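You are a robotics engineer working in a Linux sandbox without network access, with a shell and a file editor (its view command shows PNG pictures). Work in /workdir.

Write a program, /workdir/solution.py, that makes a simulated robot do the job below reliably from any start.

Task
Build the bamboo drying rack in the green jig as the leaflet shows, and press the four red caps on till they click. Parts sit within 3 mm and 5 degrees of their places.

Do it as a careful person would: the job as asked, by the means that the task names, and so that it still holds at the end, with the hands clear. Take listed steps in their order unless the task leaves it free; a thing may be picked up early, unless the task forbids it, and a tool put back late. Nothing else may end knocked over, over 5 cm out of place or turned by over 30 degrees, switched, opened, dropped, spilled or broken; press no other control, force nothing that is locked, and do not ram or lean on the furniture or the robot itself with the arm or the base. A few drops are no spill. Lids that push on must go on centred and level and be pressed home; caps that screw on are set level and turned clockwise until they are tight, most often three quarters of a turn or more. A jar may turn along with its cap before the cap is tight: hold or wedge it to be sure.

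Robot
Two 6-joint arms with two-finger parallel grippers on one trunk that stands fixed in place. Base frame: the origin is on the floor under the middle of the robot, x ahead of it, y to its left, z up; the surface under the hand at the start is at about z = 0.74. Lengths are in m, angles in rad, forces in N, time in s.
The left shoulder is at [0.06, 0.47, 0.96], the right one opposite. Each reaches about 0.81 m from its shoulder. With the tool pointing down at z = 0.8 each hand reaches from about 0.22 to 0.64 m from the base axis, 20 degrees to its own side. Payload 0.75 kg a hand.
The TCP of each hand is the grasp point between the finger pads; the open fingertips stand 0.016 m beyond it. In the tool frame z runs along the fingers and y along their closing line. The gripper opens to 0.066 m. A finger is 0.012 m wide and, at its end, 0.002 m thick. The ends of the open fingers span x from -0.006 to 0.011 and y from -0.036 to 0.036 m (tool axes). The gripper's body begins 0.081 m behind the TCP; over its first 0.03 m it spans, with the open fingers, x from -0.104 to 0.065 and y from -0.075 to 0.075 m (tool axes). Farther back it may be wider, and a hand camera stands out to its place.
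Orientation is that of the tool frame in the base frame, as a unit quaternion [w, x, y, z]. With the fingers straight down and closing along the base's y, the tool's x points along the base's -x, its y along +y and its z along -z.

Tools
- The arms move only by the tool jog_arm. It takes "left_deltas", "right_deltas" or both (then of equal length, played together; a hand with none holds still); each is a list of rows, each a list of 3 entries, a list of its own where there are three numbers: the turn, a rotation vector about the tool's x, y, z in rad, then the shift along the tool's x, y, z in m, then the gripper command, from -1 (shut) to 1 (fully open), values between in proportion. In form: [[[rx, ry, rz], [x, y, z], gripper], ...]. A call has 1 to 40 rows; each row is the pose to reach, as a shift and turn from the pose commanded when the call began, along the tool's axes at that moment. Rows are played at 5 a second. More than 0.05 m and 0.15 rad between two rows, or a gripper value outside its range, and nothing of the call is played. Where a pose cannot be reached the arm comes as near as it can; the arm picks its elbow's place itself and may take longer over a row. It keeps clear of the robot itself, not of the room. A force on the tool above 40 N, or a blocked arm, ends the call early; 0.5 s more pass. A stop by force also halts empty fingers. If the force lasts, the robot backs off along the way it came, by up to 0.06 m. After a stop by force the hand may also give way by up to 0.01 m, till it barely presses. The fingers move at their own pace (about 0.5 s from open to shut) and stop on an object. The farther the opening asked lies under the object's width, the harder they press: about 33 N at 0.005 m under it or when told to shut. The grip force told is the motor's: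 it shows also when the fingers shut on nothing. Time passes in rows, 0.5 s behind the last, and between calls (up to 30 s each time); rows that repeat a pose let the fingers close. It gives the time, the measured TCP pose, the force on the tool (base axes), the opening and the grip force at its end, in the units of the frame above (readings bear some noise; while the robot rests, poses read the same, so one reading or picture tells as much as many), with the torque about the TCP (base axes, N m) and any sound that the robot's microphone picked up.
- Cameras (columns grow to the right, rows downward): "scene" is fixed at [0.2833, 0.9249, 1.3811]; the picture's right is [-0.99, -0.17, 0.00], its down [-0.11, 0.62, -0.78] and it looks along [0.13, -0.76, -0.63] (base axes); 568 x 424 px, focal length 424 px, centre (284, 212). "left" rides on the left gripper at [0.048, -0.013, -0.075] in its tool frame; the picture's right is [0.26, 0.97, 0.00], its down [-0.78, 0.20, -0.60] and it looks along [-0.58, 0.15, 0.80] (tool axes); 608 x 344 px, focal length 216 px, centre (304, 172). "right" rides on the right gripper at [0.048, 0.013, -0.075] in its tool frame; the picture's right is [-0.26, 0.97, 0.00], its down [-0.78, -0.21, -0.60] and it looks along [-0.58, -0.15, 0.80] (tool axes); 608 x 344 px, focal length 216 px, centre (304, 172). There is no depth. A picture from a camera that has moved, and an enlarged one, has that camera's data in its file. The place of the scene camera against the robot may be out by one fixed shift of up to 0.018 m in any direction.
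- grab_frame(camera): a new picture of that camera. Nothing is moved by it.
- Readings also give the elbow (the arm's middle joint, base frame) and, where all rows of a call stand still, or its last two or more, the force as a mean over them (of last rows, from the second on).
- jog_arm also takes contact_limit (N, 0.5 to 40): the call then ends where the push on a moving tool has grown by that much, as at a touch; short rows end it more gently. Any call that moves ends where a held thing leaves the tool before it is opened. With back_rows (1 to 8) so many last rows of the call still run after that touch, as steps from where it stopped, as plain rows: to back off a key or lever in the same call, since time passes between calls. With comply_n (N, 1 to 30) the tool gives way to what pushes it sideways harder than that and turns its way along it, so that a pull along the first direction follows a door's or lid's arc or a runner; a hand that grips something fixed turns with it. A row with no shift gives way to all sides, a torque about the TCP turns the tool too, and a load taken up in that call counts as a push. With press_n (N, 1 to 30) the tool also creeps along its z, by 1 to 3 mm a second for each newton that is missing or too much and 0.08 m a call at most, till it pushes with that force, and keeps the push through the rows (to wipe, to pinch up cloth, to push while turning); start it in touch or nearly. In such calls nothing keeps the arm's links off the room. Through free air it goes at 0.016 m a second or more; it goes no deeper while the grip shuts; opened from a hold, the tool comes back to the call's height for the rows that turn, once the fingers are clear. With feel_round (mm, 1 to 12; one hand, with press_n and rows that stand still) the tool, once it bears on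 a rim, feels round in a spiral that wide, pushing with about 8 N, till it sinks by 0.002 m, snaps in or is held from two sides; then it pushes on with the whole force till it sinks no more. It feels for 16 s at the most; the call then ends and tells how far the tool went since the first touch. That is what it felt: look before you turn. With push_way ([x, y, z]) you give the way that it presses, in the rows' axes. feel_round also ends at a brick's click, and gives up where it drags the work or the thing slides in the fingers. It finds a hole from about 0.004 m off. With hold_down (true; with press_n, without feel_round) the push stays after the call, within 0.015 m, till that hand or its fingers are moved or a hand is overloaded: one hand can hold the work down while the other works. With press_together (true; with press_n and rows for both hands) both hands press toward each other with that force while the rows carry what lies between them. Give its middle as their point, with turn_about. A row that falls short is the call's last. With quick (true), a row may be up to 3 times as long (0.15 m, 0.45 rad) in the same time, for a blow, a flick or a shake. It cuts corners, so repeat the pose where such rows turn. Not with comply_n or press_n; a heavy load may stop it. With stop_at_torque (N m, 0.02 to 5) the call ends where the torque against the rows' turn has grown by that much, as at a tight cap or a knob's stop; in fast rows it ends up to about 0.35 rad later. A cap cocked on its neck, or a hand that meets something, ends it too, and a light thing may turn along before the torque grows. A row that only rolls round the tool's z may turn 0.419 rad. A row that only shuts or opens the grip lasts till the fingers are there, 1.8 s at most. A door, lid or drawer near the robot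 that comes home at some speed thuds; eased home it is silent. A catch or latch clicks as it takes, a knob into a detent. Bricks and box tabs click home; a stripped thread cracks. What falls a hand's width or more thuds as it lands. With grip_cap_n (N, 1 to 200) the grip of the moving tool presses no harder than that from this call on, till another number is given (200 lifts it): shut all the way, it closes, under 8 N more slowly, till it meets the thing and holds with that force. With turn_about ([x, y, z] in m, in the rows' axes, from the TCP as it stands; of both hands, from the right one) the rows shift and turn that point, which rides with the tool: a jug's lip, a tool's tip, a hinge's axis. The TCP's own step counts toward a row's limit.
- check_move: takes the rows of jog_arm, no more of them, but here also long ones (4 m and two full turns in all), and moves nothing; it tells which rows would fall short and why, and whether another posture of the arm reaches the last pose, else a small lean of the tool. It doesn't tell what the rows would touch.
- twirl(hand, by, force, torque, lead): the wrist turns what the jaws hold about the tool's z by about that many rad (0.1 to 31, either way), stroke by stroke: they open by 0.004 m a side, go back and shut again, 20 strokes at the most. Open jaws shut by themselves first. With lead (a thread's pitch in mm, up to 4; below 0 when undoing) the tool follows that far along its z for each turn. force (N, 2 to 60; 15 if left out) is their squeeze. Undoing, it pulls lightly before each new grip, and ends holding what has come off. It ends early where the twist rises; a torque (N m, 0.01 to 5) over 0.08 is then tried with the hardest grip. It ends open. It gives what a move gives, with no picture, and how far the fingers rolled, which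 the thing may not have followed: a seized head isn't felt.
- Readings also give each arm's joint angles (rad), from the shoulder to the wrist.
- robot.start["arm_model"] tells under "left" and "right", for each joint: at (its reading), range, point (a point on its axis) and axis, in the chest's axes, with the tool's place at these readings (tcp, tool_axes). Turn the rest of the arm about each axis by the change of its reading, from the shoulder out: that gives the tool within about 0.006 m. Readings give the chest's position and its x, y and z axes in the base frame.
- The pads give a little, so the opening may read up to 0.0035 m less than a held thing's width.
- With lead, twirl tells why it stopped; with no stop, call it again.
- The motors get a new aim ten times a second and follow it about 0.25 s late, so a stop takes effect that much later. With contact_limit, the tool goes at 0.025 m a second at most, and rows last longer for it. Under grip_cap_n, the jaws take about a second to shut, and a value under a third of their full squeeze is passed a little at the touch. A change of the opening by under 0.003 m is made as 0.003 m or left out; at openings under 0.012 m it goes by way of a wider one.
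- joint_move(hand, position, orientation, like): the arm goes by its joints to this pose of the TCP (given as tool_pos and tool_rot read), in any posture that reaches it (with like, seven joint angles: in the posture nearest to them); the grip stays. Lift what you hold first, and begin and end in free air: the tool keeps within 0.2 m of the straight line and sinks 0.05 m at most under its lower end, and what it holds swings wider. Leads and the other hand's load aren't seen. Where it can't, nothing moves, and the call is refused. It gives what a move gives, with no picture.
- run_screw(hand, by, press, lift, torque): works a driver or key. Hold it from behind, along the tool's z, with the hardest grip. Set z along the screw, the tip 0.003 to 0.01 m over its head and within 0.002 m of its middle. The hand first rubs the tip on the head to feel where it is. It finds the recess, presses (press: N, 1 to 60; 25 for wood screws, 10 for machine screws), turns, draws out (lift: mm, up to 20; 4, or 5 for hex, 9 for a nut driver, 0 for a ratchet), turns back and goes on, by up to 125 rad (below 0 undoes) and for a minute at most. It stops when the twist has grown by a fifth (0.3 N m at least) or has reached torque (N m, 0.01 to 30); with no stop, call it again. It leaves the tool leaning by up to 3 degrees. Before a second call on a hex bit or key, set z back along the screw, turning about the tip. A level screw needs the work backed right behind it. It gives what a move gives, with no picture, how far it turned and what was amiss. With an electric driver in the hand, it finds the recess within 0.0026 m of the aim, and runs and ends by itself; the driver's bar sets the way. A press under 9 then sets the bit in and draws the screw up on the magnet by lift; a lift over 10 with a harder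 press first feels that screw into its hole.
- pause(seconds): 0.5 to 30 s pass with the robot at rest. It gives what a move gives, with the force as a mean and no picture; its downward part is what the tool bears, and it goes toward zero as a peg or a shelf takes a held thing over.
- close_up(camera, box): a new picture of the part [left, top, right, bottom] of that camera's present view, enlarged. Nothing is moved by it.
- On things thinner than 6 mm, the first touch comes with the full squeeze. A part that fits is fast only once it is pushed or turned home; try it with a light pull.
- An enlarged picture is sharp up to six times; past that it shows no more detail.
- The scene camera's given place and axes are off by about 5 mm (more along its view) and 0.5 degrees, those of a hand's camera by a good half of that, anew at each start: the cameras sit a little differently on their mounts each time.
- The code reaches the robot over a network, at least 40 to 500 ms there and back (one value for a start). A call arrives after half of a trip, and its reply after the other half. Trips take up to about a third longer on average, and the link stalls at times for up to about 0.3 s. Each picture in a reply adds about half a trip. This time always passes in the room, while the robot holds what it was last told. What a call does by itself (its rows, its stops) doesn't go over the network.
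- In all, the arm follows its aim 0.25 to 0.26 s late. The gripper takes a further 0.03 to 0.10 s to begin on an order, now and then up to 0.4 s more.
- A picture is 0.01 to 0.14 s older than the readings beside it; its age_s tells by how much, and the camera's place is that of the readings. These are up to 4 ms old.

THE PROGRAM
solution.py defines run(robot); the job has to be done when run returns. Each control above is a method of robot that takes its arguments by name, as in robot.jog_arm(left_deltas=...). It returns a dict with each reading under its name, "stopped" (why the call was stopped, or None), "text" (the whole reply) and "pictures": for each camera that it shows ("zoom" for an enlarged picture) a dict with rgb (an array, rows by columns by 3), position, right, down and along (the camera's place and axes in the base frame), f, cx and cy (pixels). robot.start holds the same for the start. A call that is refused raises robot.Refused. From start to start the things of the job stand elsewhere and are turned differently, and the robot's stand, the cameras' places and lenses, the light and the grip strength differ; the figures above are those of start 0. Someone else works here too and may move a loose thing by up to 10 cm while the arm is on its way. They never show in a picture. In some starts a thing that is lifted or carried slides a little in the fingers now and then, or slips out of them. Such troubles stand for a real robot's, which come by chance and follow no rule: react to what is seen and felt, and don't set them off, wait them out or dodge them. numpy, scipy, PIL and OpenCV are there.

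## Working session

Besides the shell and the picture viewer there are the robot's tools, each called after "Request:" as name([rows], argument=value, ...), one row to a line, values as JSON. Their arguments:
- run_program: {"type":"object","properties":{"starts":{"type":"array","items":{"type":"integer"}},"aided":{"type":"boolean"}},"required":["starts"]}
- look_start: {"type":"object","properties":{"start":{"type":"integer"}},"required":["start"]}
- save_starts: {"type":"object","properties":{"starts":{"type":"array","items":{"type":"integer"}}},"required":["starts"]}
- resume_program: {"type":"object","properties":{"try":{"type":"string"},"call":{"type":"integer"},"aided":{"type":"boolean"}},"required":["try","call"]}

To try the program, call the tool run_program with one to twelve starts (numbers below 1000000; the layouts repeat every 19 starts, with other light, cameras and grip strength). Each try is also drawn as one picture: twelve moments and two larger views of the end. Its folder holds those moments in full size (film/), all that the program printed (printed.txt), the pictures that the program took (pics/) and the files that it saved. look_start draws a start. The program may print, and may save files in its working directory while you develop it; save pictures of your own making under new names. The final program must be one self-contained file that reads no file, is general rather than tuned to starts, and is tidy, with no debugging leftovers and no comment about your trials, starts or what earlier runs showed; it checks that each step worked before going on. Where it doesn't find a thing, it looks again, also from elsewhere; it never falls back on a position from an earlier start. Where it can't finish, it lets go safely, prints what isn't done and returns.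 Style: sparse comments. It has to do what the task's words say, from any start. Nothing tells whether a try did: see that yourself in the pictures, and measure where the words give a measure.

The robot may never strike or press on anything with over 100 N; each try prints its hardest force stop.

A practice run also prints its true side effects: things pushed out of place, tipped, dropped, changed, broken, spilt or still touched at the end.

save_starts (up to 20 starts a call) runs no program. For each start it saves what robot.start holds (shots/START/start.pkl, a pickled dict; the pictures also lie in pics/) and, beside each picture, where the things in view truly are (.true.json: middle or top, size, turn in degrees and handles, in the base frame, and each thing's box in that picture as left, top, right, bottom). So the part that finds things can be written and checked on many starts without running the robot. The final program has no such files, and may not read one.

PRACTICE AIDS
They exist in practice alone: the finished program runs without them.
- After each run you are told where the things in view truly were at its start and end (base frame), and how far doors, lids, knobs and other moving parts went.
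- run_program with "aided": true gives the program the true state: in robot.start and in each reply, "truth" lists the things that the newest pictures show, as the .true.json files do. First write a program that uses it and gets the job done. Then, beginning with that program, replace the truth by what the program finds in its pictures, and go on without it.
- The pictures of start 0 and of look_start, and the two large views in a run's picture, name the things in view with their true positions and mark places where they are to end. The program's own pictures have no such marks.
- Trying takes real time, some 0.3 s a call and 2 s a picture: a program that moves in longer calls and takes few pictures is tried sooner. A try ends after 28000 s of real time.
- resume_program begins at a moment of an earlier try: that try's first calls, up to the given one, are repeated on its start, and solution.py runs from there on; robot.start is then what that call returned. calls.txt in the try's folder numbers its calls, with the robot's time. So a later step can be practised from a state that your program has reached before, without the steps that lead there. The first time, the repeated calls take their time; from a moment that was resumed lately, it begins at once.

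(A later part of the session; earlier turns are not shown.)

```bash
cd /workdir && cat dev/src/a_geom.py dev/src/b_arm.py dev/src/c_shapes.py dev/src/d_colour.py
```

```text
"""Builds the bamboo drying rack: feet, rails, slats, cover strips, caps."""
from collections import namedtuple
from functools import lru_cache

import cv2
import numpy as np
from numpy.linalg import norm
from scipy.optimize import least_squares

MM = 1e-3
DEG = np.pi / 180
DOWN = np.diag([-1.0, 1.0, -1.0])
HANDS = ("left", "right")


class Trouble(Exception):
    """A step went wrong and can be tried again."""


class Missing(Exception):
    """The job cannot go on."""


# ---------------------------------------------------------------- geometry

def rot(v):
    return cv2.Rodrigues(np.asarray(v, float))[0]


def rotvec(R):
    s = np.array([R[2, 1] - R[1, 2], R[0, 2] - R[2, 0], R[1, 0] - R[0, 1]]) / 2
    angle = np.arctan2(norm(s), (np.trace(R) - 1) / 2)
    if angle > 3:
        return cv2.Rodrigues(np.ascontiguousarray(R))[0].ravel()
    return s / np.sinc(angle / np.pi)


def rx(a):
    return rot([a, 0, 0])


def ry(a):
    return rot([0, a, 0])


def rz(a):
    return rot([0, 0, a])


def pose(R=None, p=(0, 0, 0)):
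    T = np.eye(4)
    T[:3, 3] = p
    if R is not None:
        T[:3, :3] = R
    return T


def shift(x=0.0, y=0.0, z=0.0):
    return pose(None, (x, y, z))


def twist(v):
    return pose(rot(v[3:]), v[:3])


def untwist(T):
    return np.r_[T[:3, 3], rotvec(T[:3, :3])]


def inv(T):
    return pose(T[:3, :3].T, -T[:3, :3].T @ T[:3, 3])


def apply(T, P):
    return np.asarray(P) @ T[:3, :3].T + T[:3, 3]


def square(R):
    u, _, v = np.linalg.svd(R)
    return u @ v


def quat_matrix(q):
    v = np.array(q[1:], float)
    return rot(v / max(norm(v), 1e-12) * 2 * np.arctan2(norm(v), q[0]))


def heading(T):
    return np.arctan2(T[1, 0], T[0, 0])


def wrap(a):
    return (a + np.pi) % (2 * np.pi) - np.pi


def unit(v):
    return v / (norm(v, axis=-1, keepdims=True) + 1e-12)


# ---------------------------------------------------------------- arms

JOINTS = [0, 1, 3, 4, 5, 6]
OPEN = 0.066
STIFFNESS = np.array([43, 265, 227, 10, 37, 10])
# Joint offsets, sag per joint torque, camera mount: expected value and spread.
CAL_MEAN = np.r_[np.zeros(6), np.array([0.02, 0.02, 0.1, 0.15]) * DEG, np.zeros(6)]
CAL_SPREAD = np.r_[np.array([0.7, 0.7, 0.7, 2, 2.5, 5]) * DEG, np.array([0.04, 0.04, 0.2, 0.2]) * DEG,
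                   [3 * MM] * 3, [0.35 * DEG] * 3]


class Arm:
    """One arm. Poses are true ones: the readings, corrected by the calibration."""

    def __init__(self, robot, hand):
        start = robot.start
        model = start["arm_model"][hand]
        chest = pose(np.array(start["chest axes"]).T, start["chest position"])
        self.robot, self.hand = robot, hand
        self.side = 1 if hand == "left" else -1
        self.q0 = np.array(model["at"])[JOINTS]
        self.limits = np.array(model["range"])[JOINTS]
        self.points = apply(chest, np.array(model["point"])[JOINTS])
        self.axes = unit(np.array(model["axis"])[JOINTS] @ chest[:3, :3].T)
        self.tool0 = pose(square(chest[:3, :3] @ np.array(model["tool_axes"]).T), apply(chest, model["tcp"]))
        self.shoulder = self.points[1]
        self.wrist = apply(inv(self.tool0), self.points[4])
        self.span = norm(self.points[2] - self.points[1]) + norm(self.points[4] - self.points[2])
        self.mount = inv(self.tool0) @ camera_pose(start["pictures"][hand])
        self.cal = CAL_MEAN.copy()
        self.opening = OPEN
        self.heard = ""
        self.tint = None
        self.read(start)
        self.command = self.fk(self.q)

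    def chain(self, q):
        T, points, axes = np.eye(4), [], []
        for point, axis, angle in zip(self.points, self.axes, q - self.q0):
            points.append(T[:3, :3] @ point + T[:3, 3])
            axes.append(T[:3, :3] @ axis)
            R = rot(axis * angle)
            T = T @ pose(R, point - R @ point)
        return T @ self.tool0, np.array(points), np.array(axes)

    def fk(self, q):
        return self.chain(q)[0]

    def linearise(self, q, goal):
        T, points, axes = self.chain(q)
        J = np.vstack([np.cross(axes, T[:3, 3] - points).T, axes.T])
        return J, np.r_[goal[:3, 3] - T[:3, 3], rotvec(goal[:3, :3] @ T[:3, :3].T)]

    def solve(self, goal, q):
        for _ in range(30):
            J, e = self.linearise(q, goal)
            if np.abs(e).max() < 1e-6:
                break
            step = np.linalg.solve(J.T @ J + 1e-6 * np.eye(6), J.T @ e)
            q = q + step * min(1, 0.4 / np.abs(step).max())
        return q, np.abs(e).max() < 1e-4

    def stretch(self, T):
        return norm(apply(T, self.wrist) - self.shoulder)

    def effort(self, T):
        """How awkward the tool poses are; infinite where they, or the poses above them, are out of reach."""
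        out = T[..., :3, :3] @ self.wrist + T[..., :3, 3] - self.shoulder
        level = norm(out[..., :2], axis=-1)
        stretch = np.hypot(level, np.maximum(np.abs(out[..., 2]), np.abs(out[..., 2] + 0.08)))
        aside = np.abs(wrap(np.arctan2(-T[..., 1, 0], -T[..., 0, 0]) - np.arctan2(out[..., 1], out[..., 0])))
        cost = (np.maximum(stretch - 0.53, 0) / 0.045) ** 2 + (aside / 2.2) ** 4
        return np.where((stretch < self.span - 0.013) & (level > 0.21) & (aside < 2.8), cost, np.inf)

    def posture(self, T):
        """Joint angles with the elbow up and the wrist bent down, or None."""
        if not 0.2 < self.stretch(T) < self.span - 0.008:
            return None
        w, w0 = apply(T, self.wrist) - self.shoulder, self.points[4] - self.shoulder
        swing = wrap(np.arctan2(w[1], w[0]) - np.arctan2(w0[1], w0[0]))
        q = self.q0.copy()
        q[0] += swing * self.axes[0, 2]
        q[5] = wrap(q[5] + (heading(T) - heading(self.tool0) - swing) * np.sign(self.axes[5, 2]))
        q, found = self.solve(T, q)
        q[5] = wrap(q[5])
        inside = (q > self.limits[:, 0] + 0.12).all() and (q < self.limits[:, 1] - 0.12).all()
        return q if found and inside and q[4] > 0.3 and abs(q[3]) < 1.45 and q[2] > 0.3 else None

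    def load(self, q):
        """Rough gravity torque on the four joints that sag."""
        T, points, axes = self.chain(q)
        torque = np.zeros(6)
        for at, weight, last in (((points[1] + points[2]) / 2, 7.8, 2), ((points[2] + points[4]) / 2, 6.9, 3),
                                 ((points[4] + T[:3, 3]) / 2, 8.8, 6)):
            torque[:last] += (axes * np.cross(at - points, [0, 0, -weight])).sum(1)[:last]
        return torque[1:5]

    def bend(self, load, cal):
        return cal[:6] + np.r_[0, cal[6:10] * load, 0]

    def true_tool(self, q):
        return self.fk(q + self.bend(self.load(q), self.cal))

    def lens(self, cal=None):
        return self.mount @ twist((self.cal if cal is None else cal)[10:])

    @property
    def tool(self):
        return self.true_tool(self.q)

    @property
    def lag(self):
        """How far the tool stands above its command."""
        return self.fk(self.q)[2, 3] - self.command[2, 3]

    def read(self, reply):
        h = self.hand
        q = np.array(reply[h + "_joint angles"])[JOINTS]
        J, e = self.linearise(q, pose(quat_matrix(reply[h + "_tool_rot"]), reply[h + "_tool_pos"]))
        w = np.repeat([1e-4, 7e-4], 3) ** -2
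        self.q = q + np.linalg.solve(J.T @ (J * w[:, None]) + np.eye(6) / 8e-4 ** 2, J.T @ (w * e))
        self.gap = reply[h + "_finger_gap"]
        self.force = np.array(reply[h + "_wrist_force"])
        self.heard += " ".join(line for line in reply["text"].splitlines() if line.startswith(("sound", "heard")))

    def play(self, path, **options):
        """Plays motor poses as rows."""
        for i in range(0, len(path), 40):
            grip = float(np.clip(2 * self.opening / OPEN - 1, -1, 1))
            steps = [untwist(inv(self.command) @ T).round(7) for T in path[i:i + 40]]
            rows = [[s[3:].tolist(), s[:3].tolist(), grip] for s in steps]
            reply = self.robot.jog_arm(**{self.hand + "_deltas": rows}, **options)
            self.read(reply)
            trace("jog", self, reply)
            self.command = self.command @ twist(steps[-1])
            astray = norm(rotvec(self.command[:3, :3].T @ self.fk(self.q)[:3, :3])) > 0.3
            if reply["stopped"] or astray or "out of reach" in reply["text"]:
                trace("short", self, reply, path)
                self.command = self.fk(self.q)
                raise Trouble(f"the {self.hand} arm stopped: {reply['stopped'] or 'out of reach'}")
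        trace("played", self, reply, path)

    def motor_pose(self, T, force=(0, 0, 0)):
        """The pose to command so that the tool stands at T and pushes with that force."""
        q = self.posture(T)
        if q is None:
            raise Trouble("a pose is out of reach")
        q = q - self.bend(self.load(q), self.cal) + force @ self.linearise(q, T)[0][:3] / STIFFNESS
        return self.fk(q), q

    def between(self, A, B, spin, n):
        """Poses on the way: the wrist swings round the shoulder while the tool keeps its tilt and height."""
        a, b = apply(A, self.wrist) - self.shoulder, apply(B, self.wrist) - self.shoulder
        swing = wrap(np.arctan2(b[1], b[0]) - np.arctan2(a[1], a[0]))
        rest = rotvec(rz(-spin) @ B[:3, :3] @ A[:3, :3].T)
        most = max(norm(a), norm(b), self.span - 0.015)
        path = []
        for t in np.arange(1, n + 1) / n:
            R = rz(t * spin) @ rot(t * rest) @ A[:3, :3]
            out = rz(t * swing) @ (a + t * (rz(-swing) @ b - a))
            out[2] = A[2, 3] + t * (B[2, 3] - A[2, 3]) + R[2] @ self.wrist - self.shoulder[2]
            out[:2] *= min(1, np.sqrt(most ** 2 - out[2] ** 2) / norm(out[:2]))
            path.append(pose(R, self.shoulder + out - R @ self.wrist))
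        return path

    def route(self, goals, pace):
        path, A, qa = [], self.command, self.q
        for goal in goals:
            B, qb = self.motor_pose(goal)
            spin = (qb - qa)[[0, 5]] @ np.sign(self.axes[[0, 5], 2])
            spin += wrap(heading(B) - heading(A) - spin)
            rough = [A] + self.between(A, B, spin, 12)
            steps = np.array([untwist(inv(S) @ T) for S, T in zip(rough, rough[1:])])
            rows = max(norm(steps[:, :3], axis=1).max() / pace, norm(steps[:, 3:], axis=1).max() / min(0.125, 5 * pace))
            path += self.between(A, B, spin, int(12 * rows) + 1)
            A, qa = B, qb
        return path

    def move(self, *goals, pace=0.03):
        path = self.route(goals, pace)
        self.play(path + path[-1:])

    def nudge(self, step, turn=(0, 0, 0), rows=1):
        A = self.command
        self.play([pose(rot(np.multiply(turn, t)) @ A[:3, :3], A[:3, 3] + np.multiply(step, t))
                   for t in np.arange(1, rows + 1) / rows])

    def set_fingers(self, opening, **options):
        self.opening = opening
        self.play([self.command] * 3, **options)

    def picture(self, box=None):
        if box is None:
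            reply = self.robot.grab_frame(camera=self.hand)
        else:
            reply = self.robot.close_up(camera=self.hand, box=[int(v) for v in box])
        return View(next(iter(reply["pictures"].values())), self)


# ---------------------------------------------------------------- shapes

TABLE, PLATE, WALL, FOOT, RAIL, PALE, COVER, CAP, FINGER, DOWEL, OTHER = range(11)
SHADED = 16
HALF_WIDTH = 0.012
DOWEL_X, HOLE_X, NOTCH_PITCH = 0.075, 0.122, 0.042
PLATE_HEIGHT = 0.012


def box(xs, ys, zs, material):
    lo, hi = np.sort(np.array([xs, ys, zs]) * MM, axis=1).T
    return lo, hi, material


def circle(x, radius, z, n=24):
    a = np.arange(n) * 2 * np.pi / n
    out = np.c_[np.cos(a), np.sin(a), 0 * a]
    return out * radius + [x, 0, z], np.cross([0, 0, 1], out)


class Shape:
    """Boxes and upright pins (x, radius, bottom, top, round end, material); the origin is under the middle."""

    def __init__(self, name, boxes=(), pins=(), holes=(), nodes=(), step=3 * MM):
        self.name, self.pins = name, pins
        self.lo, self.hi, self.materials = (np.array([b[k] for b in boxes]) for k in range(3))
        if boxes:
            self.length, self.height = 2 * self.hi[:, 0].max(), self.hi[:, 2].max()
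            self.material = boxes[0][2]
        else:
            self.length, self.height, self.material = 2 * pins[0][1], pins[0][3], pins[0][5]
        edges = [self.box_edge(lo, hi, axis, a, b, step)
                 for lo, hi, _ in boxes for axis in range(3) for a in (0, 1) for b in (0, 1)]
        edges += [circle(x, r, z, 40) for x, r, z0, z1, blunt, _ in pins if not blunt for z in (z0, z1)]
        self.edges = [np.vstack(e) for e in zip(*edges)]
        ends = [(x + s * r, s * r, z) for x, r, z0, z1, _, _ in pins for s, z in ((-1, z0), (1, z1))]
        ends = np.array(ends + [corner for b in boxes for corner in b[:2]])
        self.bounds = np.array([ends.min(0), ends.max(0)])
        self.core = np.array([(x, y, min(self.height, 0.018) - 0.001) for y in (-0.004, 0.004)
                              for x in np.linspace(-0.5, 0.5, 20) * (self.length - 0.012)])
        self.pegs = np.array([(x, 0, z) for x, _, z0, z1, blunt, _ in pins if blunt
                              for z in np.linspace(z0 + 0.015, z1 - 0.004, 4)]).reshape(-1, 3)
        across = np.linspace(-9 * MM, 9 * MM, 10)
        self.holes = [circle(x, 4.8 * MM, self.height) for x in holes]
        self.nodes = [(np.c_[x + 0 * across, across, self.height + 0 * across], np.tile([0.0, 1, 0], (10, 1)))
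                      for x in nodes]

    @staticmethod
    def box_edge(lo, hi, axis, a, b, step):
        size = hi[axis] - lo[axis]
        n = max(2, int(size / (step if size > 0.03 else step / 1.5)))
        P = np.empty((n, 3))
        P[:, axis] = lo[axis] + size * (np.arange(n) + 0.5) / n
        P[:, (axis + 1) % 3] = (lo, hi)[a][(axis + 1) % 3]
        P[:, (axis + 2) % 3] = (lo, hi)[b][(axis + 2) % 3]
        return P, np.tile(np.eye(3)[axis], (n, 1))

    def outline(self, eye):
        """Edge points with their directions, as seen from the eye."""
        edges = [self.edges]
        for x, r, z0, z1, blunt, _ in self.pins:
            top = z1 - r * blunt
            to_eye = eye - [x, 0, top]
            slant = np.arccos(min(1, r / norm(to_eye[:2])))
            z = np.linspace(z0 + MM, top - MM, 14)
            for a in np.arctan2(to_eye[1], to_eye[0]) + np.array([-slant, slant]):
                edges.append((np.c_[x + r * np.cos(a) + 0 * z, r * np.sin(a) + 0 * z, z],
                              np.tile([0.0, 0, 1], (len(z), 1))))
            if blunt:
                side = unit(np.cross([0, 0, 1], to_eye))
                up = unit(np.cross(to_eye, side))
                a = np.linspace(0.2, np.pi - 0.2, 9)[:, None]
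                edges.append(([x, 0, top] + r * (side * np.cos(a) + up * np.sin(a)), up * np.cos(a) - side * np.sin(a)))
        return [np.vstack(e) for e in zip(*edges)]

    def may_hit(self, eye, rays):
        with np.errstate(divide="ignore", invalid="ignore"):
            a, b = (self.bounds[:, None] - eye) / rays
        return np.maximum(a, b).min(1) >= np.minimum(a, b).max(1)

    def cast(self, eye, rays, up):
        """Depth and material of the first hit of each ray, and whether that is a steep face, which lies in shade."""
        depths, shaded, materials = [], [], list(self.materials)
        with np.errstate(divide="ignore", invalid="ignore"):
            if materials:
                a, b = (self.lo - eye) / rays[:, None], (self.hi - eye) / rays[:, None]
                entry = np.minimum(a, b)
                near, far = entry.max(2), np.maximum(a, b).min(2)
                depths = list(np.where((far >= near) & (near > 0), near, np.inf).T)
                shaded = list(np.take_along_axis(-np.sign(rays) * up < 0.55, entry.argmax(2), 1).T)
            for x, r, z0, z1, blunt, material in self.pins:
                o = eye - [x, 0, z1 - r * blunt]
                a, b = ball_span(o[:2], rays[:, :2], r)
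                c, d = (z0 - eye[2]) / rays[:, 2], -o[2] / rays[:, 2]
                near, far = np.maximum(a, np.minimum(c, d)), np.minimum(b, np.maximum(c, d))
                depth = np.where((far >= near) & (near > 0), near, np.inf)
                if blunt:
                    near = ball_span(o, rays, r)[0]
                    depth = np.minimum(depth, np.where(near > 0, near, np.inf))
                depths.append(depth)
                shaded.append(np.zeros(len(rays), bool))
                materials.append(material)
        first, each = np.argmin(depths, axis=0), np.arange(len(rays))
        return np.array(depths)[first, each], np.array(materials)[first], np.array(shaded)[first, each]

    def distance(self, P):
        """Signed distance of each point to the shape."""
        gaps = []
        if len(self.materials):
            d = np.maximum(self.lo - P[:, None], P[:, None] - self.hi)
            gaps = list((norm(np.maximum(d, 0), axis=2) + np.minimum(d.max(2), 0)).T)
        for x, r, z0, z1, _, _ in self.pins:
            d = np.c_[np.hypot(P[:, 0] - x, P[:, 1]) - r, np.maximum(z0 - P[:, 2], P[:, 2] - z1)]
            gaps.append(norm(np.maximum(d, 0), axis=1) + np.minimum(d.max(1), 0))
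        return np.min(gaps, axis=0)


def ball_span(origin, rays, radius):
    a, b = (rays * rays).sum(1), rays @ origin
    root = np.sqrt(b * b - a * (origin @ origin - radius ** 2))
    return (-b - root) / a, (-b + root) / a


def jig_shape():
    boxes = [box((-114.7, 114.7), (-154.7, 154.7), (-12, 0), PLATE)]
    for s in (-1, 1):
        for y in (-122, 122):
            boxes.append(box((s * 100.8, s * 106.8), (y - 18.8, y + 18.8), (0, 6), WALL))
            boxes += [box((s * 45, s * 100.8), (y + t * 12.8, y + t * 18.8), (0, 6), WALL) for t in (-1, 1)]
    return Shape("jig", boxes, step=4 * MM)


def rail_shape():
    edges = [-140] + [42 * k + s * 12.8 for k in range(-2, 3) for s in (-1, 1)] + [140]
    teeth = [box(edges[i:i + 2], (-12, 12), (8, 16), RAIL) for i in range(0, 12, 2)]
    return Shape("rail", [box((-140, 140), (-12, 12), (0, 8), RAIL)] + teeth, holes=(-HOLE_X, HOLE_X))


JIG = jig_shape()
SHAPES = {
    "foot": Shape("foot", [box((-100, 100), (-12, 12), (0, 18), FOOT)],
                  [(x, 0.004, 0.018, 0.054, 1, DOWEL) for x in (-DOWEL_X, DOWEL_X)]),
    "rail": rail_shape(),
    "slat": Shape("slat", [box((-100, 100), (-12, 12), (0, 8), PALE)], nodes=(-0.035, 0.035)),
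    "cover": Shape("cover", [box((-140, 140), (-12, 12), (0, 8), COVER)], holes=(-HOLE_X, HOLE_X), nodes=(-0.06, 0.06)),
    "cap": Shape("cap", pins=[(0, 0.0095, 0, 0.018, 0, CAP)]),
}
COUNTS = {"foot": 2, "rail": 2, "slat": 5, "cover": 2, "cap": 4}
THIN = ("slat", "cover")

# Hulls of a finger's blade and knuckle in the tool frame, y counted from its pad.
FINGER_HULLS = [np.array(hull) * MM for hull in (
    [(s * x, y, z) for s in (-1, 1) for x, y, z in ((6, 0, 16), (6, 2.5, 16), (15, 24, -24), (18, 1.5, -50))],
    [(x, y, z) for y in (2, 34) for x, z in ((-19, -48), (-22, -62), (14, -24), (21, -30), (26, -42), (24, -62))])]



# ---------------------------------------------------------------- colours

PLATE_COLOUR = np.array([0.75, 1, 0.77])
# Material; mean and spread of log red/green, log blue/green and log green; how the two ratios go together.
COLOURS = [
    (TABLE, (0.23, -0.29, 4.4), (0.02, 0.026, 0.4), -0.2),
    (TABLE, (0.26, -0.33, 4.2), (0.024, 0.03, 0.6), -0.4),
    (PLATE, (-0.27, -0.24, 4.7), (0.045, 0.025, 0.5), 0.5),
    (WALL, (0.19, -0.22, 4.1), (0.035, 0.035, 0.45), -0.4),
    (FOOT, (0.335, -0.42, 4.3), (0.034, 0.06, 0.45), -0.7),
    (RAIL, (0.26, -0.62, 4.7), (0.03, 0.09, 0.4), -0.6),
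    (PALE, (0.19, -0.45, 4.9), (0.028, 0.045, 0.35), -0.6),
    (PALE, (0.1, -0.35, 5.42), (0.06, 0.07, 0.09), -0.8),
    (PALE, (0.02, -0.2, 5.55), (0.05, 0.1, 0.04), 0),
    (COVER, (-0.02, -0.63, 4.85), (0.028, 0.11, 0.4), 0.3),
    (CAP, (0.96, -0.21, 4.1), (0.16, 0.07, 0.5), 0),
    (FINGER, (0.03, -0.07, 3.7), (0.04, 0.05, 0.55), -0.4),
]


def likeness(rgb, tint):
    """How likely each colour is to be each material; without a tint the colour cast is taken as unknown."""
    c = (rgb * (1 if tint is None else tint) + 8).astype(np.float32)
    light = np.log(c[..., 1])
    red, blue = np.log(c[..., 0]) - light, np.log(c[..., 2]) - light
    grain = (1.5 / c[..., 1]) ** 2 + (0.06 ** 2 if tint is None else 0)
    like = np.zeros(light.shape + (OTHER + 1,), np.float32)
    like[..., OTHER] = 4
    for material, mean, spread, link in COLOURS:
        a, b = red - mean[0], blue - mean[1]
        aa, bb, ab = spread[0] ** 2 + grain, spread[1] ** 2 + grain, link * spread[0] * spread[1]
        det = aa * bb - ab * ab
        far = (a * a * bb + b * b * aa - 2 * a * b * ab) / det + ((light - mean[2]) / spread[2]) ** 2
        like[..., material] += (1 + far / 7) ** -5 / np.sqrt(det) / spread[2]
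    like /= like.sum(-1, keepdims=True)
    like[..., DOWEL] = like[..., PALE] + like[..., RAIL]
    return like
```

```bash
cd /workdir && cat dev/src/e_vision.py dev/src/e_world.py
```

```text
# ---------------------------------------------------------------- pictures

def camera_pose(picture):
    return pose(square(np.array([picture["right"], picture["down"], picture["along"]]).T), picture["position"])


def unhidden(lens, gap, f, centre, size):
    """The pixels that the fingers leave free."""
    free = np.ones(size[::-1], np.uint8)
    for side in (-1, 1):
        for hull in FINGER_HULLS:
            X = apply(inv(lens), (hull + [0, gap / 2, 0]) * [1, side, 1])
            outline = cv2.convexHull((f * X[:, :2] / np.maximum(X[:, 2:], 1e-3) + centre).astype(np.int32))
            cv2.fillConvexPoly(free, outline, 0)
            cv2.polylines(free, [outline], True, 0, int(2 + f / 70))
    return free


class View:
    """A picture with its camera's true pose and the pixels that the fingers leave free."""

    def __init__(self, picture, arm=None):
        self.rgb, self.arm = np.asarray(picture["rgb"]), arm
        self.f, self.centre = picture["f"], np.array([picture["cx"], picture["cy"]]) - 0.5
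        self.size = np.array(self.rgb.shape[1::-1])
        self.T = camera_pose(picture)
        self.free = np.ones(self.rgb.shape[:2], np.uint8)
        if arm:
            self.q = arm.solve(self.T @ inv(arm.mount), arm.q)[0]
            self.load, self.gap = arm.load(self.q), arm.gap
            self.update()
        trace("view", self)

    def tool(self, cal=None):
        return self.arm.fk(self.q + self.arm.bend(self.load, self.arm.cal if cal is None else cal))

    def update(self):
        self.T = self.tool() @ self.arm.lens()
        self.free = unhidden(self.arm.lens(), self.gap, self.f, self.centre, self.size)

    def likeness(self, rgb):
        return likeness(rgb, self.arm.tint if self.arm else None)

    def pixels(self, X):
        return self.f * X[..., :2] / np.maximum(X[..., 2:], 1e-3) + self.centre

    def project(self, P):
        return self.pixels(apply(inv(self.T), P))

    def rays(self, uv):
        return np.c_[(uv - self.centre) / self.f, np.ones(len(uv))] @ self.T[:3, :3].T

    def clear(self, uv):
        inside = ((uv >= 1) & (uv < self.size - 2)).all(-1)
        ij = np.where(inside[..., None], uv + 0.5, 0).astype(int)
        return inside & (self.free[ij[..., 1], ij[..., 0]] > 0)

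    def shows(self, P):
        X = apply(inv(self.T), P)
        return self.clear(self.pixels(X)) & (X[..., 2] > 0.02)

    def colours(self, uv):
        return cv2.remap(self.rgb, uv.astype(np.float32), None, cv2.INTER_LINEAR,
                         borderMode=cv2.BORDER_REPLICATE).astype(np.float32)

    def cast(self, uv, things):
        """What each pixel should show: its depth, and its material plus SHADED on a steep face."""
        rays = self.rays(uv)
        depth, face = np.full(len(uv), np.inf), np.full(len(uv), TABLE)
        for shape, T in things:
            eye, local = apply(inv(T), self.T[:3, 3]), rays @ T[:3, :3]
            near = np.flatnonzero(shape.may_hit(eye, local))
            if len(near):
                d, material, shaded = shape.cast(eye, local[near], T[2, :3])
                face[near] = np.where(d < depth[near], material + SHADED * shaded, face[near])
                depth[near] = np.minimum(d, depth[near])
        return depth, face


def visible(view, P, D, T, things):
    """Those edge points that show in the view, with their pixels and the normals there."""
    X = apply(inv(view.T) @ T, P)
    uv = view.pixels(X)
    keep = np.flatnonzero((X[:, 2] > 0.02) & view.clear(uv))
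    keep = keep[view.cast(uv[keep], things)[0] > X[keep, 2] - 0.6 * MM]
    along = unit(view.project(apply(T, P[keep] + 1e-4 * D[keep])) - uv[keep])
    return P[keep], uv[keep], along[:, ::-1] * [-1, 1], view.f / X[keep, 2]


def profiles(view, uv, normal, reach):
    s = np.arange(-reach - 3, reach + 3.01, 0.5)
    grid = uv[:, None] + normal[:, None] * s[:, None]
    along = normal[:, None, ::-1] * [-1, 1]
    return s[6:-6], sum(view.colours(grid + k * along) for k in (-1, 0, 1)) / 3, view.clear(grid)


def peaks(s, score, strength, least):
    """Where each row of the score is highest, refined on the strength."""
    rows = np.arange(len(score))
    crest = np.zeros(score.shape, bool)
    crest[:, 1:-1] = (strength[:, 1:-1] >= strength[:, :-2]) & (strength[:, 1:-1] >= strength[:, 2:])
    score = score * crest
    j = np.clip((score * np.exp(-0.5 * (s / s[-1]) ** 2)).argmax(1), 1, len(s) - 2)
    a, b, c = (strength[rows, j + k] for k in (-1, 0, 1))
    return s[j] + 0.25 * np.clip((a - c) / (a - 2 * b + c - 1e-6), -2, 2), score[rows, j] > least


def match_outline(view, shape, T, things, reach):
    P, uv, normal, scale = visible(view, *shape.outline(apply(inv(T), view.T[:3, 3])), T, things)
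    if not len(P):
        return P, uv, normal, np.zeros(0, bool)
    pixels = int(np.clip(reach * np.median(scale), 3, 45))
    offsets = np.array([-pixels - 2.5, -2.5, -0.25, 0.25, 2.5, pixels + 2.5])
    probes = (uv + normal * offsets[:, None, None]).reshape(-1, 2)
    depth, face = (a.reshape(6, -1) for a in view.cast(probes, things))
    own = np.abs(depth - view.f / scale) < 0.7 * MM + 3 / scale
    rank = own * (1 + (face < SHADED) + 2 * np.isin(face, (PLATE, PALE, DOWEL)))
    rank[(face == PLATE) & (shape is JIG)] = 5
    flip = rank[3] > rank[2]
    face, normal = np.where(flip, face[::-1], face), np.where(flip[:, None], -normal, normal)
    inner, outer = face[2], face[3]
    crease = outer == inner + SHADED
    keep = (inner != outer) & (face[1] == inner) & (rank[2:4].max(0) > 0) & (inner != TABLE)
    keep &= (inner < SHADED) | (face[0] == inner) & (outer != inner - SHADED)
    keep &= np.where(crease, P[:, 2] > shape.height - MM, face[4] % SHADED == outer % SHADED)
    keep &= view.clear(uv + 3 * normal) & view.clear(uv - 3 * normal)
    P, uv, normal, inner, crease = P[keep], uv[keep], normal[keep], inner[keep], crease[keep]
    if not len(P):
        return P, uv, normal, np.zeros(0, bool)
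    s, colour, clear = profiles(view, uv, normal, pixels)
    like = view.likeness(colour)
    mine = np.take_along_axis(like, inner[:, None, None] % SHADED, 2)[..., 0]
    light = np.log(colour[..., 1] + 10)
    slope = norm(colour[:, 8:-4] - colour[:, 4:-8], axis=2) / (norm(colour[:, 6:-6], axis=2) + 30)
    darker = np.clip((light[:, 1:-11] - light[:, 11:-1]) / 0.4, 0, 1) * crease[:, None]
    differs = np.maximum(1 - mine[:, 11:-1], darker) - like[:, 11:-1, FINGER]
    fits = mine[:, 1:-11] * differs * clear[:, 1:-11] * clear[:, 11:-1]
    at, good = peaks(s, np.sqrt(slope) * fits * (fits > 0.15), slope, 0.04)
    use = good | (inner < SHADED)
    return P[use], (uv + normal * at[:, None])[use], normal[use], good[use]


def match_mark(view, mark, is_hole, T, things, reach):
    """Matches the rim of a hole or the dark line of a bamboo node."""
    P, uv, normal, scale = visible(view, *mark, T, things)
    if len(P) < 5 or scale.min() < 1200:
        return P[:0], uv[:0], normal[:0], np.zeros(0, bool)
    if is_hole:
        middle = view.project(apply(T, mark[0].mean(0)))
        normal = normal * np.sign(((uv - middle) * normal).sum(1))[:, None]
    s, colour, clear = profiles(view, uv, normal, int(np.clip(reach * np.median(scale), 3, 20)))
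    light = np.log(colour[..., 1] + 10)
    if is_hole:
        strength = light[:, 8:-4] - light[:, 4:-8]
        strength = strength * colour[:, 6:-6, 1] / colour[..., 1].max(1, keepdims=True).clip(1)
    else:
        light = cv2.GaussianBlur(light, (0, 0), max(0.8, np.median(scale) * 0.8 * MM), sigmaY=0.01)
        strength = np.minimum(light[:, :-12], light[:, 12:]) - light[:, 6:-6]
    at, good = peaks(s, strength * clear[:, 6:-6], strength, 0.08 if is_hole else 0.025)
    return P[good], (uv + normal * at[:, None])[good], normal[good], good[good]


class Fit:
    """The pose of a shape that best explains some views, given a guess and its spread along the shape's axes.

    Each camera may be off by the slack, and its edges may bleed a little. Riders move with the shape, others
    only hide it.
    """

    def __init__(self, shape, guess, views, spread, others=(), reaches=(6, 3, 1.5, 1), start=None,
                 slack=0.01 * MM, riders=()):
        pieces = [(shape, np.eye(4))] + [(rider, inv(guess) @ T) for rider, T in riders]
        prior = np.diag(np.r_[spread, [slack, slack, slack, 0.4] * len(views)] ** -2)
        self.T = guess if start is None else start
        errors = np.zeros((len(views), 4))
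        for reach in np.array(reaches) * MM:
            matches = [self.match(view, pieces, shift(*error[:3]) @ self.T, list(others), reach)
                       for view, error in zip(views, errors)]
            for step in range(5):
                H, g = prior.copy(), -prior @ np.r_[untwist(inv(guess) @ self.T), errors.ravel()]
                self.support = 0
                for i, (view, (P, uv, normal, bleed, _)) in enumerate(zip(views, matches)):
                    M = inv(view.T) @ shift(*errors[i, :3]) @ self.T
                    X = apply(M, P)
                    miss = ((uv - view.pixels(X)) * normal).sum(1) - bleed * errors[i, 3]
                    scale = view.f / X[:, 2]
                    push = np.c_[normal, -(normal * X[:, :2]).sum(1) / X[:, 2]] * scale[:, None] @ M[:3, :3]
                    J = np.zeros((len(P), len(prior)))
                    J[:, :6] = np.c_[push, np.cross(P, push)]
                    J[:, 6 + 4 * i:10 + 4 * i] = np.c_[push @ self.T[:3, :3].T, bleed]
                    noise = np.hypot(0.4, 0.15 * MM * scale)
                    width = np.maximum(1.5 * noise, reach * scale * 0.55 ** (step + 1))
                    w = 1 / (1 + (miss / width) ** 2) ** 2 / noise ** 2 / (1 + len(P) / 40)
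                    H += J.T @ (J * w[:, None])
                    g += J.T @ (w * miss)
                    self.support += (np.abs(miss) < 2.5 * noise).sum()
                change = np.linalg.solve(H, g)
                self.T = self.T @ twist(change[:6])
                errors += change[6:].reshape(-1, 4)
        self.share = self.support / max(sum(m[4] for m in matches), 1)
        self.covariance = np.linalg.inv(H)[:6, :6]
        trace("fit", self, pieces, views, matches, errors)

    @staticmethod
    def match(view, pieces, T, others, reach):
        things, found = [(shape, T @ offset) for shape, offset in pieces], []
        for i, (shape, offset) in enumerate(pieces):
            everything = things + others
            kinds = [(match_outline(view, *things[i], everything, reach), 1)]
            if reach < 6 * MM:
                kinds += [(match_mark(view, mark, True, things[i][1], everything, reach), -1) for mark in shape.holes]
                kinds += [(match_mark(view, mark, False, things[i][1], everything, reach), 0) for mark in shape.nodes]
            found += [(apply(offset, P), uv, normal, np.full(len(P), bleed), good) for (P, uv, normal, good), bleed in kinds]
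        *columns, good = (np.concatenate(column) for column in zip(*found))
        return *(column[good] for column in columns), len(good)


class Chart:
    """What the views show on a level plane: the likeness to each material, cell by cell."""

    def __init__(self, corner, size, z, cell):
        self.corner, self.cell = np.array(corner), cell
        i, j = np.mgrid[:int(size[0] / cell), :int(size[1] / cell)]
        self.points = np.dstack([corner[0] + i * cell, corner[1] + j * cell, z + 0 * i])
        self.sum = np.zeros(i.shape + (OTHER + 1,), np.float32)
        self.weight = np.zeros(i.shape, np.float32)

    def add(self, view):
        X = apply(inv(view.T), self.points)
        uv = view.pixels(X)
        seen = view.clear(uv) & (X[..., 2] > 0.02)
        sight = view.T[:3, 3] - self.points[seen]
        steep = np.clip(sight[:, 2] / norm(sight, axis=1), 0, 1)
        like = view.likeness(view.colours(uv)[seen])
        weight = (np.minimum(view.f / X[seen, 2] / 500, 2) * steep ** 2) ** 2 * (1 - 0.9 * like[:, FINGER])
        self.sum[seen] += like * weight[:, None]
        self.weight[seen] += weight

    def evidence(self, *materials):
        return (2 * self.sum[..., list(materials)].sum(2) - self.weight) / (self.weight + 0.01)

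    def rectangles(self, evidence, length, width, rim, turns):
        """For each cell, the best match with a rectangle that has a rim of something else, and its heading."""
        n = int((np.hypot(length, width) / 2 + rim) / self.cell) + 2
        x, y = np.mgrid[-n:n + 1, -n:n + 1] * self.cell
        best, turned = np.full(evidence.shape, -9.0), np.zeros(evidence.shape)
        for a in turns:
            out = np.maximum(np.abs(x * np.cos(a) + y * np.sin(a)) - length / 2,
                             np.abs(y * np.cos(a) - x * np.sin(a)) - width / 2)
            inside, around = out < 0, (out > rim / 4) & (out < rim)
            kernel = (inside / inside.sum() - around / around.sum()).astype(np.float32) / 2
            score = cv2.filter2D(evidence, -1, kernel, borderType=cv2.BORDER_CONSTANT)
            turned[score > best] = a
            best = np.maximum(best, score)
        return best, turned



# ---------------------------------------------------------------- parts

class Part:
    def __init__(self, kind, T):
        self.kind, self.shape, self.T = kind, SHAPES[kind], T
        self.placed = False

    @property
    def middle(self):
        return apply(self.T, [0, 0, self.shape.height / 2])


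def resemblance(views, points, material, thing, others):
    """How many of a thing's points the views show, and how well their colour fits the material."""
    P = apply(thing[1], points)
    shown, total = np.zeros(len(P)), 0.0
    for view in views:
        uv = view.project(P)
        depth, face = view.cast(uv, [thing])
        seen = view.shows(P) & (face == material) & (depth <= view.cast(uv, others)[0])
        like = view.likeness(view.colours(uv[None])[0])[seen]
        total += like[:, material].sum() + 0.6 * (material == RAIL) * like[:, PALE].sum()
        shown += seen
    return (shown > 0).mean(), total / max(shown.sum(), 1)


def best_views(views, shape, T, count):
    """Views that show the shape large, from above and from different sides."""
    P = apply(T, shape.core)
    sights = unit(np.array([view.T[:3, 3] - T[:3, 3] for view in views]))
    worth = np.array([view.shows(P) * np.sqrt(view.f) / norm(view.T[:3, 3] - T[:3, 3]) for view in views])
    worth *= sights[:, 2:] ** 4
    chosen, covered = [], np.zeros(len(P))
    while len(chosen) < count and worth.any():
        i = int((np.sqrt(covered + worth) - np.sqrt(covered)).sum(1).argmax())
        chosen.append(views[i])
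        covered += worth[i]
        worth *= np.minimum(norm(sights - sights[i], axis=1, keepdims=True) / 0.3 + 0.02, 1) ** 2
        worth[i] = 0
    return chosen


def nearby(things, T, radius=0.3):
    return [(shape, S) for shape, S in things if norm(S[:2, 3] - T[:2, 3]) < radius]


def loose_spread(kind, height):
    if kind == "cap":
        return np.array([0.01, 0.01, height, 1e-3, 1e-3, 1e-3])
    return np.array([0.015, 0.01, height, 0.3 if kind in THIN else 0.1 if kind == "foot" else 5 * height, 8 * height, 0.06])


def stands_out(view, shape, T, others):
    """False where it is as bright beside the part as on it, as on a sheet of paper."""
    body = np.median(view.colours(view.project(apply(T, shape.core))[None])[0, :, 1])
    for side in (-1, 1):
        uv = view.project(apply(T, shape.core * [1, 0, 1] + [0, side * 0.019, 0]))
        uv = uv[view.clear(uv) & (view.cast(uv, others + [(shape, T)])[1] % SHADED != shape.material)]
        if len(uv) > 10 and np.median(view.colours(uv[None])[0, :, 1]) > 0.85 * body:
            return False
    return True


def confirm(kind, guess, views, others, slack, height):
    """Fits a part near the guess, whose height is as doubtful as given; gives its pose if the views bear it out."""
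    shape, others = SHAPES[kind], nearby(others, guess)
    guess = rolled(guess, shape, -roll_of(guess))
    views = best_views(views, shape, guess, 3)
    if not views:
        return None
    best = None
    for roll in (0, -0.7, 0.7) if kind in THIN else (0, -0.3, 0.3) if kind == "foot" else (0,):
        start = rolled(guess, shape, roll)
        fit = Fit(shape, guess, views, loose_spread(kind, height), others, (9, 5, 2.5, 1.5), start, slack)
        if best is None or fit.share > best.share + 0.03:
            best = fit
        if best.share > 0.93:
            break
    shown, colour = resemblance(views, shape.core, shape.material, (shape, best.T), others)
    trace("confirm", kind, best, shown, colour)
    good = shown > 0.5 and colour > 0.35 and best.share > 0.4 and colour + best.share > 1.15
    if kind == "foot":
        pegs = resemblance(views, shape.pegs, DOWEL, (shape, best.T), others)[1]
        good = shown > 0.5 and pegs > 0.3 and best.share + pegs + min(colour, 0.4) > 1.4
    if kind == "slat":
        good = good and stands_out(views[0], shape, best.T, others)
    return best.T if good else None


def candidates(chart, kind, table):
    shape = SHAPES[kind]
    evidence = chart.evidence(shape.material)
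    if kind == "cap":
        score, turned = chart.rectangles(evidence, 0.017, 0.017, 0.022, [0])
    else:
        score, turned = chart.rectangles(evidence, shape.length, 0.02, 0.014, np.arange(-90, 90, 3) * DEG)
    for _ in range(COUNTS[kind] + 4):
        at = np.unravel_index(score.argmax(), score.shape)
        if score[at] < (0.76 if kind == "cap" else 0.3):
            break
        T = pose(rz(turned[at]), np.r_[chart.points[at][:2], table + 0.009 * (kind in THIN)])
        trace("candidate", kind, T, score[at])
        local = np.abs(apply(inv(T), chart.points))
        score[(local[..., 0] < max(0.7 * shape.length, 0.018)) & (local[..., 1] < 0.018)] = -1
        yield T


def overlap(A, B, kind):
    x, y, _ = np.abs(apply(inv(A), B[:3, 3]))
    return x < SHAPES[kind].length / 2 + 0.005 and y < 0.014


def roll_of(T):
    return np.arctan2(T[2, 1], T[2, 2])


def rolled(T, shape, angle):
    """The pose turned about the shape's own long axis."""
    return T @ shift(z=shape.height / 2) @ pose(rx(angle)) @ shift(z=-shape.height / 2)
```

```bash
cd /workdir && cat dev/src/f_calib.py dev/src/g_bench.py
```

```text
# ---------------------------------------------------------------- looking

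FREE_SPREAD = np.r_[[0.03] * 3, [0.1] * 3]


def tool_turn(yaw, lean=0.0, roll=0.0):
    """Fingers down, leaning toward the heading yaw; the hand's camera looks that way too."""
    return rz(yaw) @ rx(roll) @ ry(-lean) @ DOWN


class Eyes:
    """Finds the jig, calibrates both arms on it and chooses where to look from."""

    def __init__(self, robot):
        self.robot = robot
        self.arms = {hand: Arm(robot, hand) for hand in HANDS}
        self.table = 0.74
        self.jig = None
        self.sightings = []
        self.tints = {hand: [] for hand in HANDS}

    def other(self, arm):
        return self.arms["right" if arm.hand == "left" else "left"]

    def park(self, arm):
        spot = arm.shoulder + [0.24, arm.side * 0.02, 0.1]
        if norm(arm.tool[:3, 3] - spot) > 0.04:
            self.travel(arm, pose(DOWN, spot), self.table + 0.16)

    def travel(self, arm, goal, height, pace=0.035):
        """Moves to the goal, no lower than the height on the way."""
        here, goals = arm.tool, []
        if norm(goal[:2, 3] - here[:2, 3]) > 0.03 or norm(rotvec(goal[:3, :3] @ here[:3, :3].T)) > 0.3:
            for T in (here, goal):
                above = shift(z=height - T[2, 3]) @ T
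                if T[2, 3] < height - 0.005 and arm.posture(above) is not None:
                    goals.append(above)
        arm.move(*goals, goal, pace=pace)

    def viewpoint(self, arm, target, yaw, lean, distance, sight=(-0.33, 0, 0.94)):
        """The tool pose from which the camera sees the target in that direction, or None."""
        R = tool_turn(yaw, lean)
        T = pose(R, target - R @ (unit(np.array(sight)) * distance + arm.mount[:3, 3]))
        behind = self.jig is not None and T[0, 3] > self.jig[0, 3] + 0.16
        if T[2, 3] < self.table + 0.11 or T[0, 3] < 0.2 or behind or arm.side * T[1, 3] < -0.12:
            return None
        return T if arm.posture(T) is not None and arm.stretch(T) < arm.span - 0.02 else None

    def frame(self, arm, points, margin=14):
        """A picture enlarged on the points."""
        first = self.robot.start["pictures"][arm.hand]
        size = np.array(first["rgb"].shape[1::-1])
        X = apply(inv(arm.tool @ arm.lens()), points)
        X = X[X[:, 2] > 0.02]
        if not len(X):
            return arm.picture()
        uv = first["f"] * X[:, :2] / X[:, 2:] + [first["cx"], first["cy"]]
        lo, hi = np.clip(uv.min(0) - margin, 0, size), np.clip(uv.max(0) + margin, 0, size)
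        share = max(((hi - lo) / size).max(), 0.2)
        if share > 0.9:
            return arm.picture()
        lo = np.clip((lo + hi - share * size) / 2, 0, size * (1 - share))
        return arm.picture(np.r_[lo, lo + share * size])

    def spot_jig(self, views):
        chart = Chart((0.0, -0.9), (1.0, 1.8), self.table + PLATE_HEIGHT, 0.005)
        for view in views:
            chart.add(view)
        score, turned = chart.rectangles(chart.evidence(PLATE), 0.23, 0.31, 0.03, np.arange(-90, 90, 3) * DEG)
        at = np.unravel_index(score.argmax(), score.shape)
        return pose(rz(turned[at]), chart.points[at]) if score[at] > 0.25 else None

    def find_jig(self):
        for arm in self.arms.values():
            self.park(arm)
        scene = View(next(iter(self.robot.grab_frame(camera="scene")["pictures"].values())))
        self.jig = self.spot_jig([scene])
        for arm in self.arms.values():
            for y in (0.1, 0.35):
                if self.jig is None:
                    self.travel(arm, pose(DOWN, (0.3, arm.side * y, self.table + 0.33)), self.table + 0.2)
                    self.jig = self.spot_jig([arm.picture()])
            self.park(arm)
        if self.jig is None:
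            raise Trouble("the green jig was not found")

    def sight_jig(self, view, guess, reaches):
        fit = Fit(JIG, guess, [view], FREE_SPREAD, reaches=reaches)
        if fit.share < 0.6 or fit.support < 100:
            return None
        floor = np.diag(np.r_[[0.15 * MM] * 3, [0.03 * DEG] * 3] ** 2)
        uv = view.project(apply(fit.T, [(x, y, 0) for x in np.linspace(-0.1, 0.1, 15) for y in np.linspace(-0.09, 0.09, 15)]))
        colour = view.colours(uv[None])[0, view.clear(uv)]
        if len(colour) > 30:
            tints = self.tints[view.arm.hand]
            tints.append(PLATE_COLOUR / np.median(colour / colour[:, 1:2].clip(1), axis=0))
            view.arm.tint = np.median(tints, axis=0)
        return view, inv(view.T) @ fit.T, np.linalg.cholesky(np.linalg.inv(fit.covariance + floor)).T

    def adjust(self):
        """Solves for the jig's pose and both arms' errors from all sightings."""
        arms = list(self.arms.values())

        def unpack(v):
            cals = {arm.hand: CAL_MEAN + CAL_SPREAD * v[4 + 16 * i:20 + 16 * i] for i, arm in enumerate(arms)}
            return pose(rz(v[3] / 100), v[:3] / 100), cals

        def misses(v):
            jig, cals = unpack(v)
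            out = [v[4:]]
            for view, seen, weight in self.sightings:
                cal = cals[view.arm.hand]
                e = weight @ untwist(inv(jig) @ view.tool(cal) @ view.arm.lens(cal) @ seen)
                out.append(e * (1 + e @ e / 25) ** -0.25)
            return np.concatenate(out)

        v = np.concatenate([100 * self.jig[:3, 3], [100 * heading(self.jig)]]
                           + [(arm.cal - CAL_MEAN) / CAL_SPREAD for arm in arms])
        result = least_squares(misses, v, max_nfev=8, ftol=1e-3)
        self.jig, cals = unpack(result.x)
        for arm in arms:
            arm.cal = cals[arm.hand]
        self.table = self.jig[2, 3] - PLATE_HEIGHT
        trace("adjust", self, result)

    def calibration_poses(self, arm, count):
        random = np.random.default_rng(0)
        options = []
        for _ in range(1500):
            yaw, lean = -arm.side * random.uniform(-0.6, 2.0), random.uniform(-0.45, 0.6)
            target = apply(self.jig, np.r_[random.uniform(-0.04, 0.04, 2), 0])
            T = self.viewpoint(arm, target, yaw, lean, random.uniform(0.22, 0.55), (-0.42, random.uniform(-0.1, 0.1), 0.9))
            if T is not None:
                options.append((T, arm.posture(T) * [2, 1.5, 1.5, 1.5, 1, 0.7], norm(T[:3, 3] - target)))
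            if len(options) == 120:
                break
        if not options:
            raise Trouble("the jig is out of sight")
        chosen = [min(options, key=lambda o: abs(o[2] - 0.3) + norm(rotvec(o[0][:3, :3] @ DOWN)) / 5)]
        while len(chosen) < count:
            chosen.append(max(options, key=lambda o: min(norm(o[1] - c[1]) for c in chosen) / (0.15 + o[2])))
        tour = [chosen.pop(0)]
        while chosen:
            tour.append(chosen.pop(int(np.argmin([norm(c[1] - tour[-1][1]) for c in chosen]))))
        return [T for T, _, _ in tour]

    def calibrate(self):
        corners = np.array([(x, y, 0) for x in (-0.115, 0.115) for y in (-0.155, 0.155)])
        views = []
        for arm in sorted(self.arms.values(), key=lambda a: norm(a.shoulder - self.jig[:3, 3])):
            seen = 0
            for T in self.calibration_poses(arm, 12):
                self.travel(arm, T, self.table + 0.12)
                view = self.frame(arm, apply(self.jig, corners), 14 if seen > 1 else 45)
                views.append(view)
                sighting = self.sight_jig(view, self.jig, (12, 6, 3, 1.5)) if seen else None
                if sighting is None:
                    guess = self.spot_jig([view])
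                    sighting = None if guess is None else self.sight_jig(view, guess, (25, 15, 8, 4, 2, 1.5))
                if sighting:
                    self.sightings.append(sighting)
                    seen += 1
                    if seen in (1, 2, 4, 7):
                        self.adjust()
            if seen < 4:
                raise Trouble(f"the {arm.hand} camera could not make out the jig")
            self.park(arm)
        self.adjust()
        for view in views:
            view.update()
        self.sightings = [s for s in (self.sight_jig(view, self.jig, (3, 1.5)) for view in views) if s]
        self.adjust()
        for view in views:
            view.update()
        return views



LOOK_TURNS = [(yaw, lean) for yaw in np.arange(-12, 12) * np.pi / 12 for lean in np.arange(-0.3, 0.65, 0.15)]
LOOK_ROTATIONS = np.array([tool_turn(*turn) for turn in LOOK_TURNS])
LOOK_SIGHTS = unit(np.array([(x, y, 1) for x in (-0.15, -0.3, -0.5, -0.8) for y in (-0.4, 0, 0.4)]))


class Bench(Eyes):
    """Keeps track of the parts."""

    def __init__(self, robot):
        super().__init__(robot)
        self.parts = []
        self.bearers = []

    @property
    def clear_height(self):
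        return self.table + 0.125

    def things(self, *without):
        return [(JIG, self.jig)] + [(part.shape, part.T) for part in self.parts if part not in without]

    def placed(self, kind):
        return [part for part in self.parts if part.kind == kind and part.placed]

    def loose(self, kind):
        return [part for part in self.parts if part.kind == kind and not part.placed]

    def lookout(self, arm, points, side, distance, yaw):
        """The best tool pose to see the points from, about that far toward that side and with about that heading."""
        first, lens = self.robot.start["pictures"][arm.hand], arm.lens()
        centre, size = np.array([first["cx"], first["cy"]]), np.array(first["rgb"].shape[1::-1])
        free = unhidden(lens, OPEN, first["f"], centre, size)
        turn, sight, far = (a.ravel() for a in np.meshgrid(np.arange(len(LOOK_TURNS)), np.arange(len(LOOK_SIGHTS)),
                                                           [0.85, 1, 1.2, 1.5, 1.9]))
        T = np.tile(np.eye(4), (len(turn), 1, 1))
        T[:, :3, :3] = R = LOOK_ROTATIONS[turn]
        back = -np.einsum("nij,nj->ni", R, LOOK_SIGHTS[sight])
        T[:, :3, 3] = p = points.mean(0) + back * distance * far[:, None] - R @ lens[:3, 3]
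        effort = arm.effort(T)
        fine = np.isfinite(effort) & (p[:, 2] > self.table + 0.115) & (arm.side * p[:, 1] > -0.2)
        fine &= (p[:, 0] > 0.18) & (p[:, 0] < self.jig[0, 3] + 0.2)
        T, turn, back, far, effort = T[fine], turn[fine], back[fine], far[fine], effort[fine]
        X = apply(inv(lens), (points - T[:, None, :3, 3]) @ T[:, :3, :3])
        uv = (first["f"] * X[..., :2] / np.maximum(X[..., 2:], 1e-3) + centre).astype(int)
        inside = ((uv > 8) & (uv < size - 8)).all(-1)
        uv *= inside[..., None]
        shown = (inside & (free[uv[..., 1], uv[..., 0]] > 0)).mean(1)
        yaws, leans = np.array(LOOK_TURNS)[turn].T
        cost = 1.2 * np.log(far) + 2 * norm(back - unit(np.array(side)), axis=1) - 5 * shown + 0.1 * effort
        cost += 0.25 * np.abs(wrap(yaws - yaw)) + 0.2 * np.abs(leans)
        for i in np.argsort(cost)[:200]:
            if arm.posture(T[i]) is not None:
                return T[i]
        raise Trouble("a place is out of sight")

    def take_over(self, arm):
        self.park(self.other(arm))

    def look(self, arm, points, side=(0, 0, 1), distance=0.22, yaw=None):
        self.take_over(arm)
        goal = self.lookout(arm, points, side, distance, heading(arm.tool) + np.pi if yaw is None else yaw)
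        arm.opening = OPEN
        self.travel(arm, goal, self.clear_height)
        return self.frame(arm, points, 22)

    def look_down(self, x, y, half, arm=None):
        arm = arm or self.arms["left" if y > 0 else "right"]
        steps = np.linspace(-half, half, 6)
        points = np.array([(x + dx, y + dy, self.table + 0.01) for dx in steps for dy in steps])
        return self.look(arm, points, distance=2.4 * half, yaw=0)

    def survey(self, wide=False):
        """Looks over the whole table and lists the loose parts anew."""
        x, y = self.jig[:2, 3]
        columns = np.array([0.56, 0.33, 0.11, -0.11, -0.33, -0.56] if wide else [0.44, 0.22, 0, -0.22, -0.44])
        rows = (-0.07, 0.08, 0.23) if wide else (-0.01, 0.2)
        views = [self.look_down(x + dx, y + dy, 0.14)
                 for i, dy in enumerate(columns) for dx in rows[::(-1) ** i]]
        chart = Chart((x - 0.24, y - 0.68), (0.64, 1.32), self.table + 0.014, 0.003)
        for view in views:
            chart.add(view)
        self.parts = [part for part in self.parts if part.placed]
        for kind in SHAPES:
            for guess in candidates(chart, kind, self.table):
                known = self.placed(kind) + self.loose(kind)
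                beyond = guess[0, 3] > x + (0.24 if kind == "slat" else 0.38)
                if len(known) == COUNTS[kind] or beyond or any(overlap(part.T, guess, kind) for part in known):
                    continue
                T = confirm(kind, guess, views, self.things(), 1 * MM, (4 if kind in THIN else 1.5) * MM)
                if T is not None and not any(overlap(part.T, T, kind) for part in known):
                    self.parts.append(Part(kind, T))
        self.bearers = self.bearers or [part.T for part in self.loose("slat")
                                        if part.T[2, 3] > self.table + 0.008 and abs(part.T[2, 0]) < 0.04]
        trace("survey", self, chart, views)

    def views_of(self, arm, part, yaw=None):
        shape = part.shape
        points = apply(part.T, np.vstack([shape.core, shape.pegs, shape.bounds, shape.bounds * [1, -1, 1]]))
        across = unit(np.cross([0, 0, 1], part.T[:3, 0]))
        if part.kind == "cap":
            points = part.middle + 0.025 * np.array([(1, 0, 0), (-1, 0, 0), (0, 1, 0), (0, -1, 0), (0, 0, 0)])
            across = unit(np.cross([0, 0, 1], part.middle - arm.shoulder))
        return [self.look(arm, points, [0, 0, 1] + s * 0.35 * across, 0.2 if shape.length < 0.25 else 0.23, yaw)
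                for s in (-1, 1)]

    def measure(self, part, views, *guesses):
        for guess in (part.T, *guesses):
            T = confirm(part.kind, guess, views, self.things(part), 0.35 * MM, 4 * MM)
            if T is not None:
                part.T = T
                return
        raise Trouble(f"a {part.kind} is not where it was expected")

    def anchor(self, view, *without, held=()):
        """The small shift by which the jig and the rack lie off in this view; the view is corrected by it."""
        riders = [(part.shape, part.T) for part in self.parts if part.placed and part not in without]
        hiding = [(part.shape, part.T) for part in self.parts if not part.placed or part in without] + list(held)
        spread = np.r_[[1.5 * MM] * 3, [0.15 * DEG] * 3]
        fit = Fit(JIG, self.jig, [view], spread, nearby(hiding, self.jig), (4, 2, 1), riders=riders)
        off = fit.T @ inv(self.jig)
        view.T = inv(off) @ view.T
        return off
```

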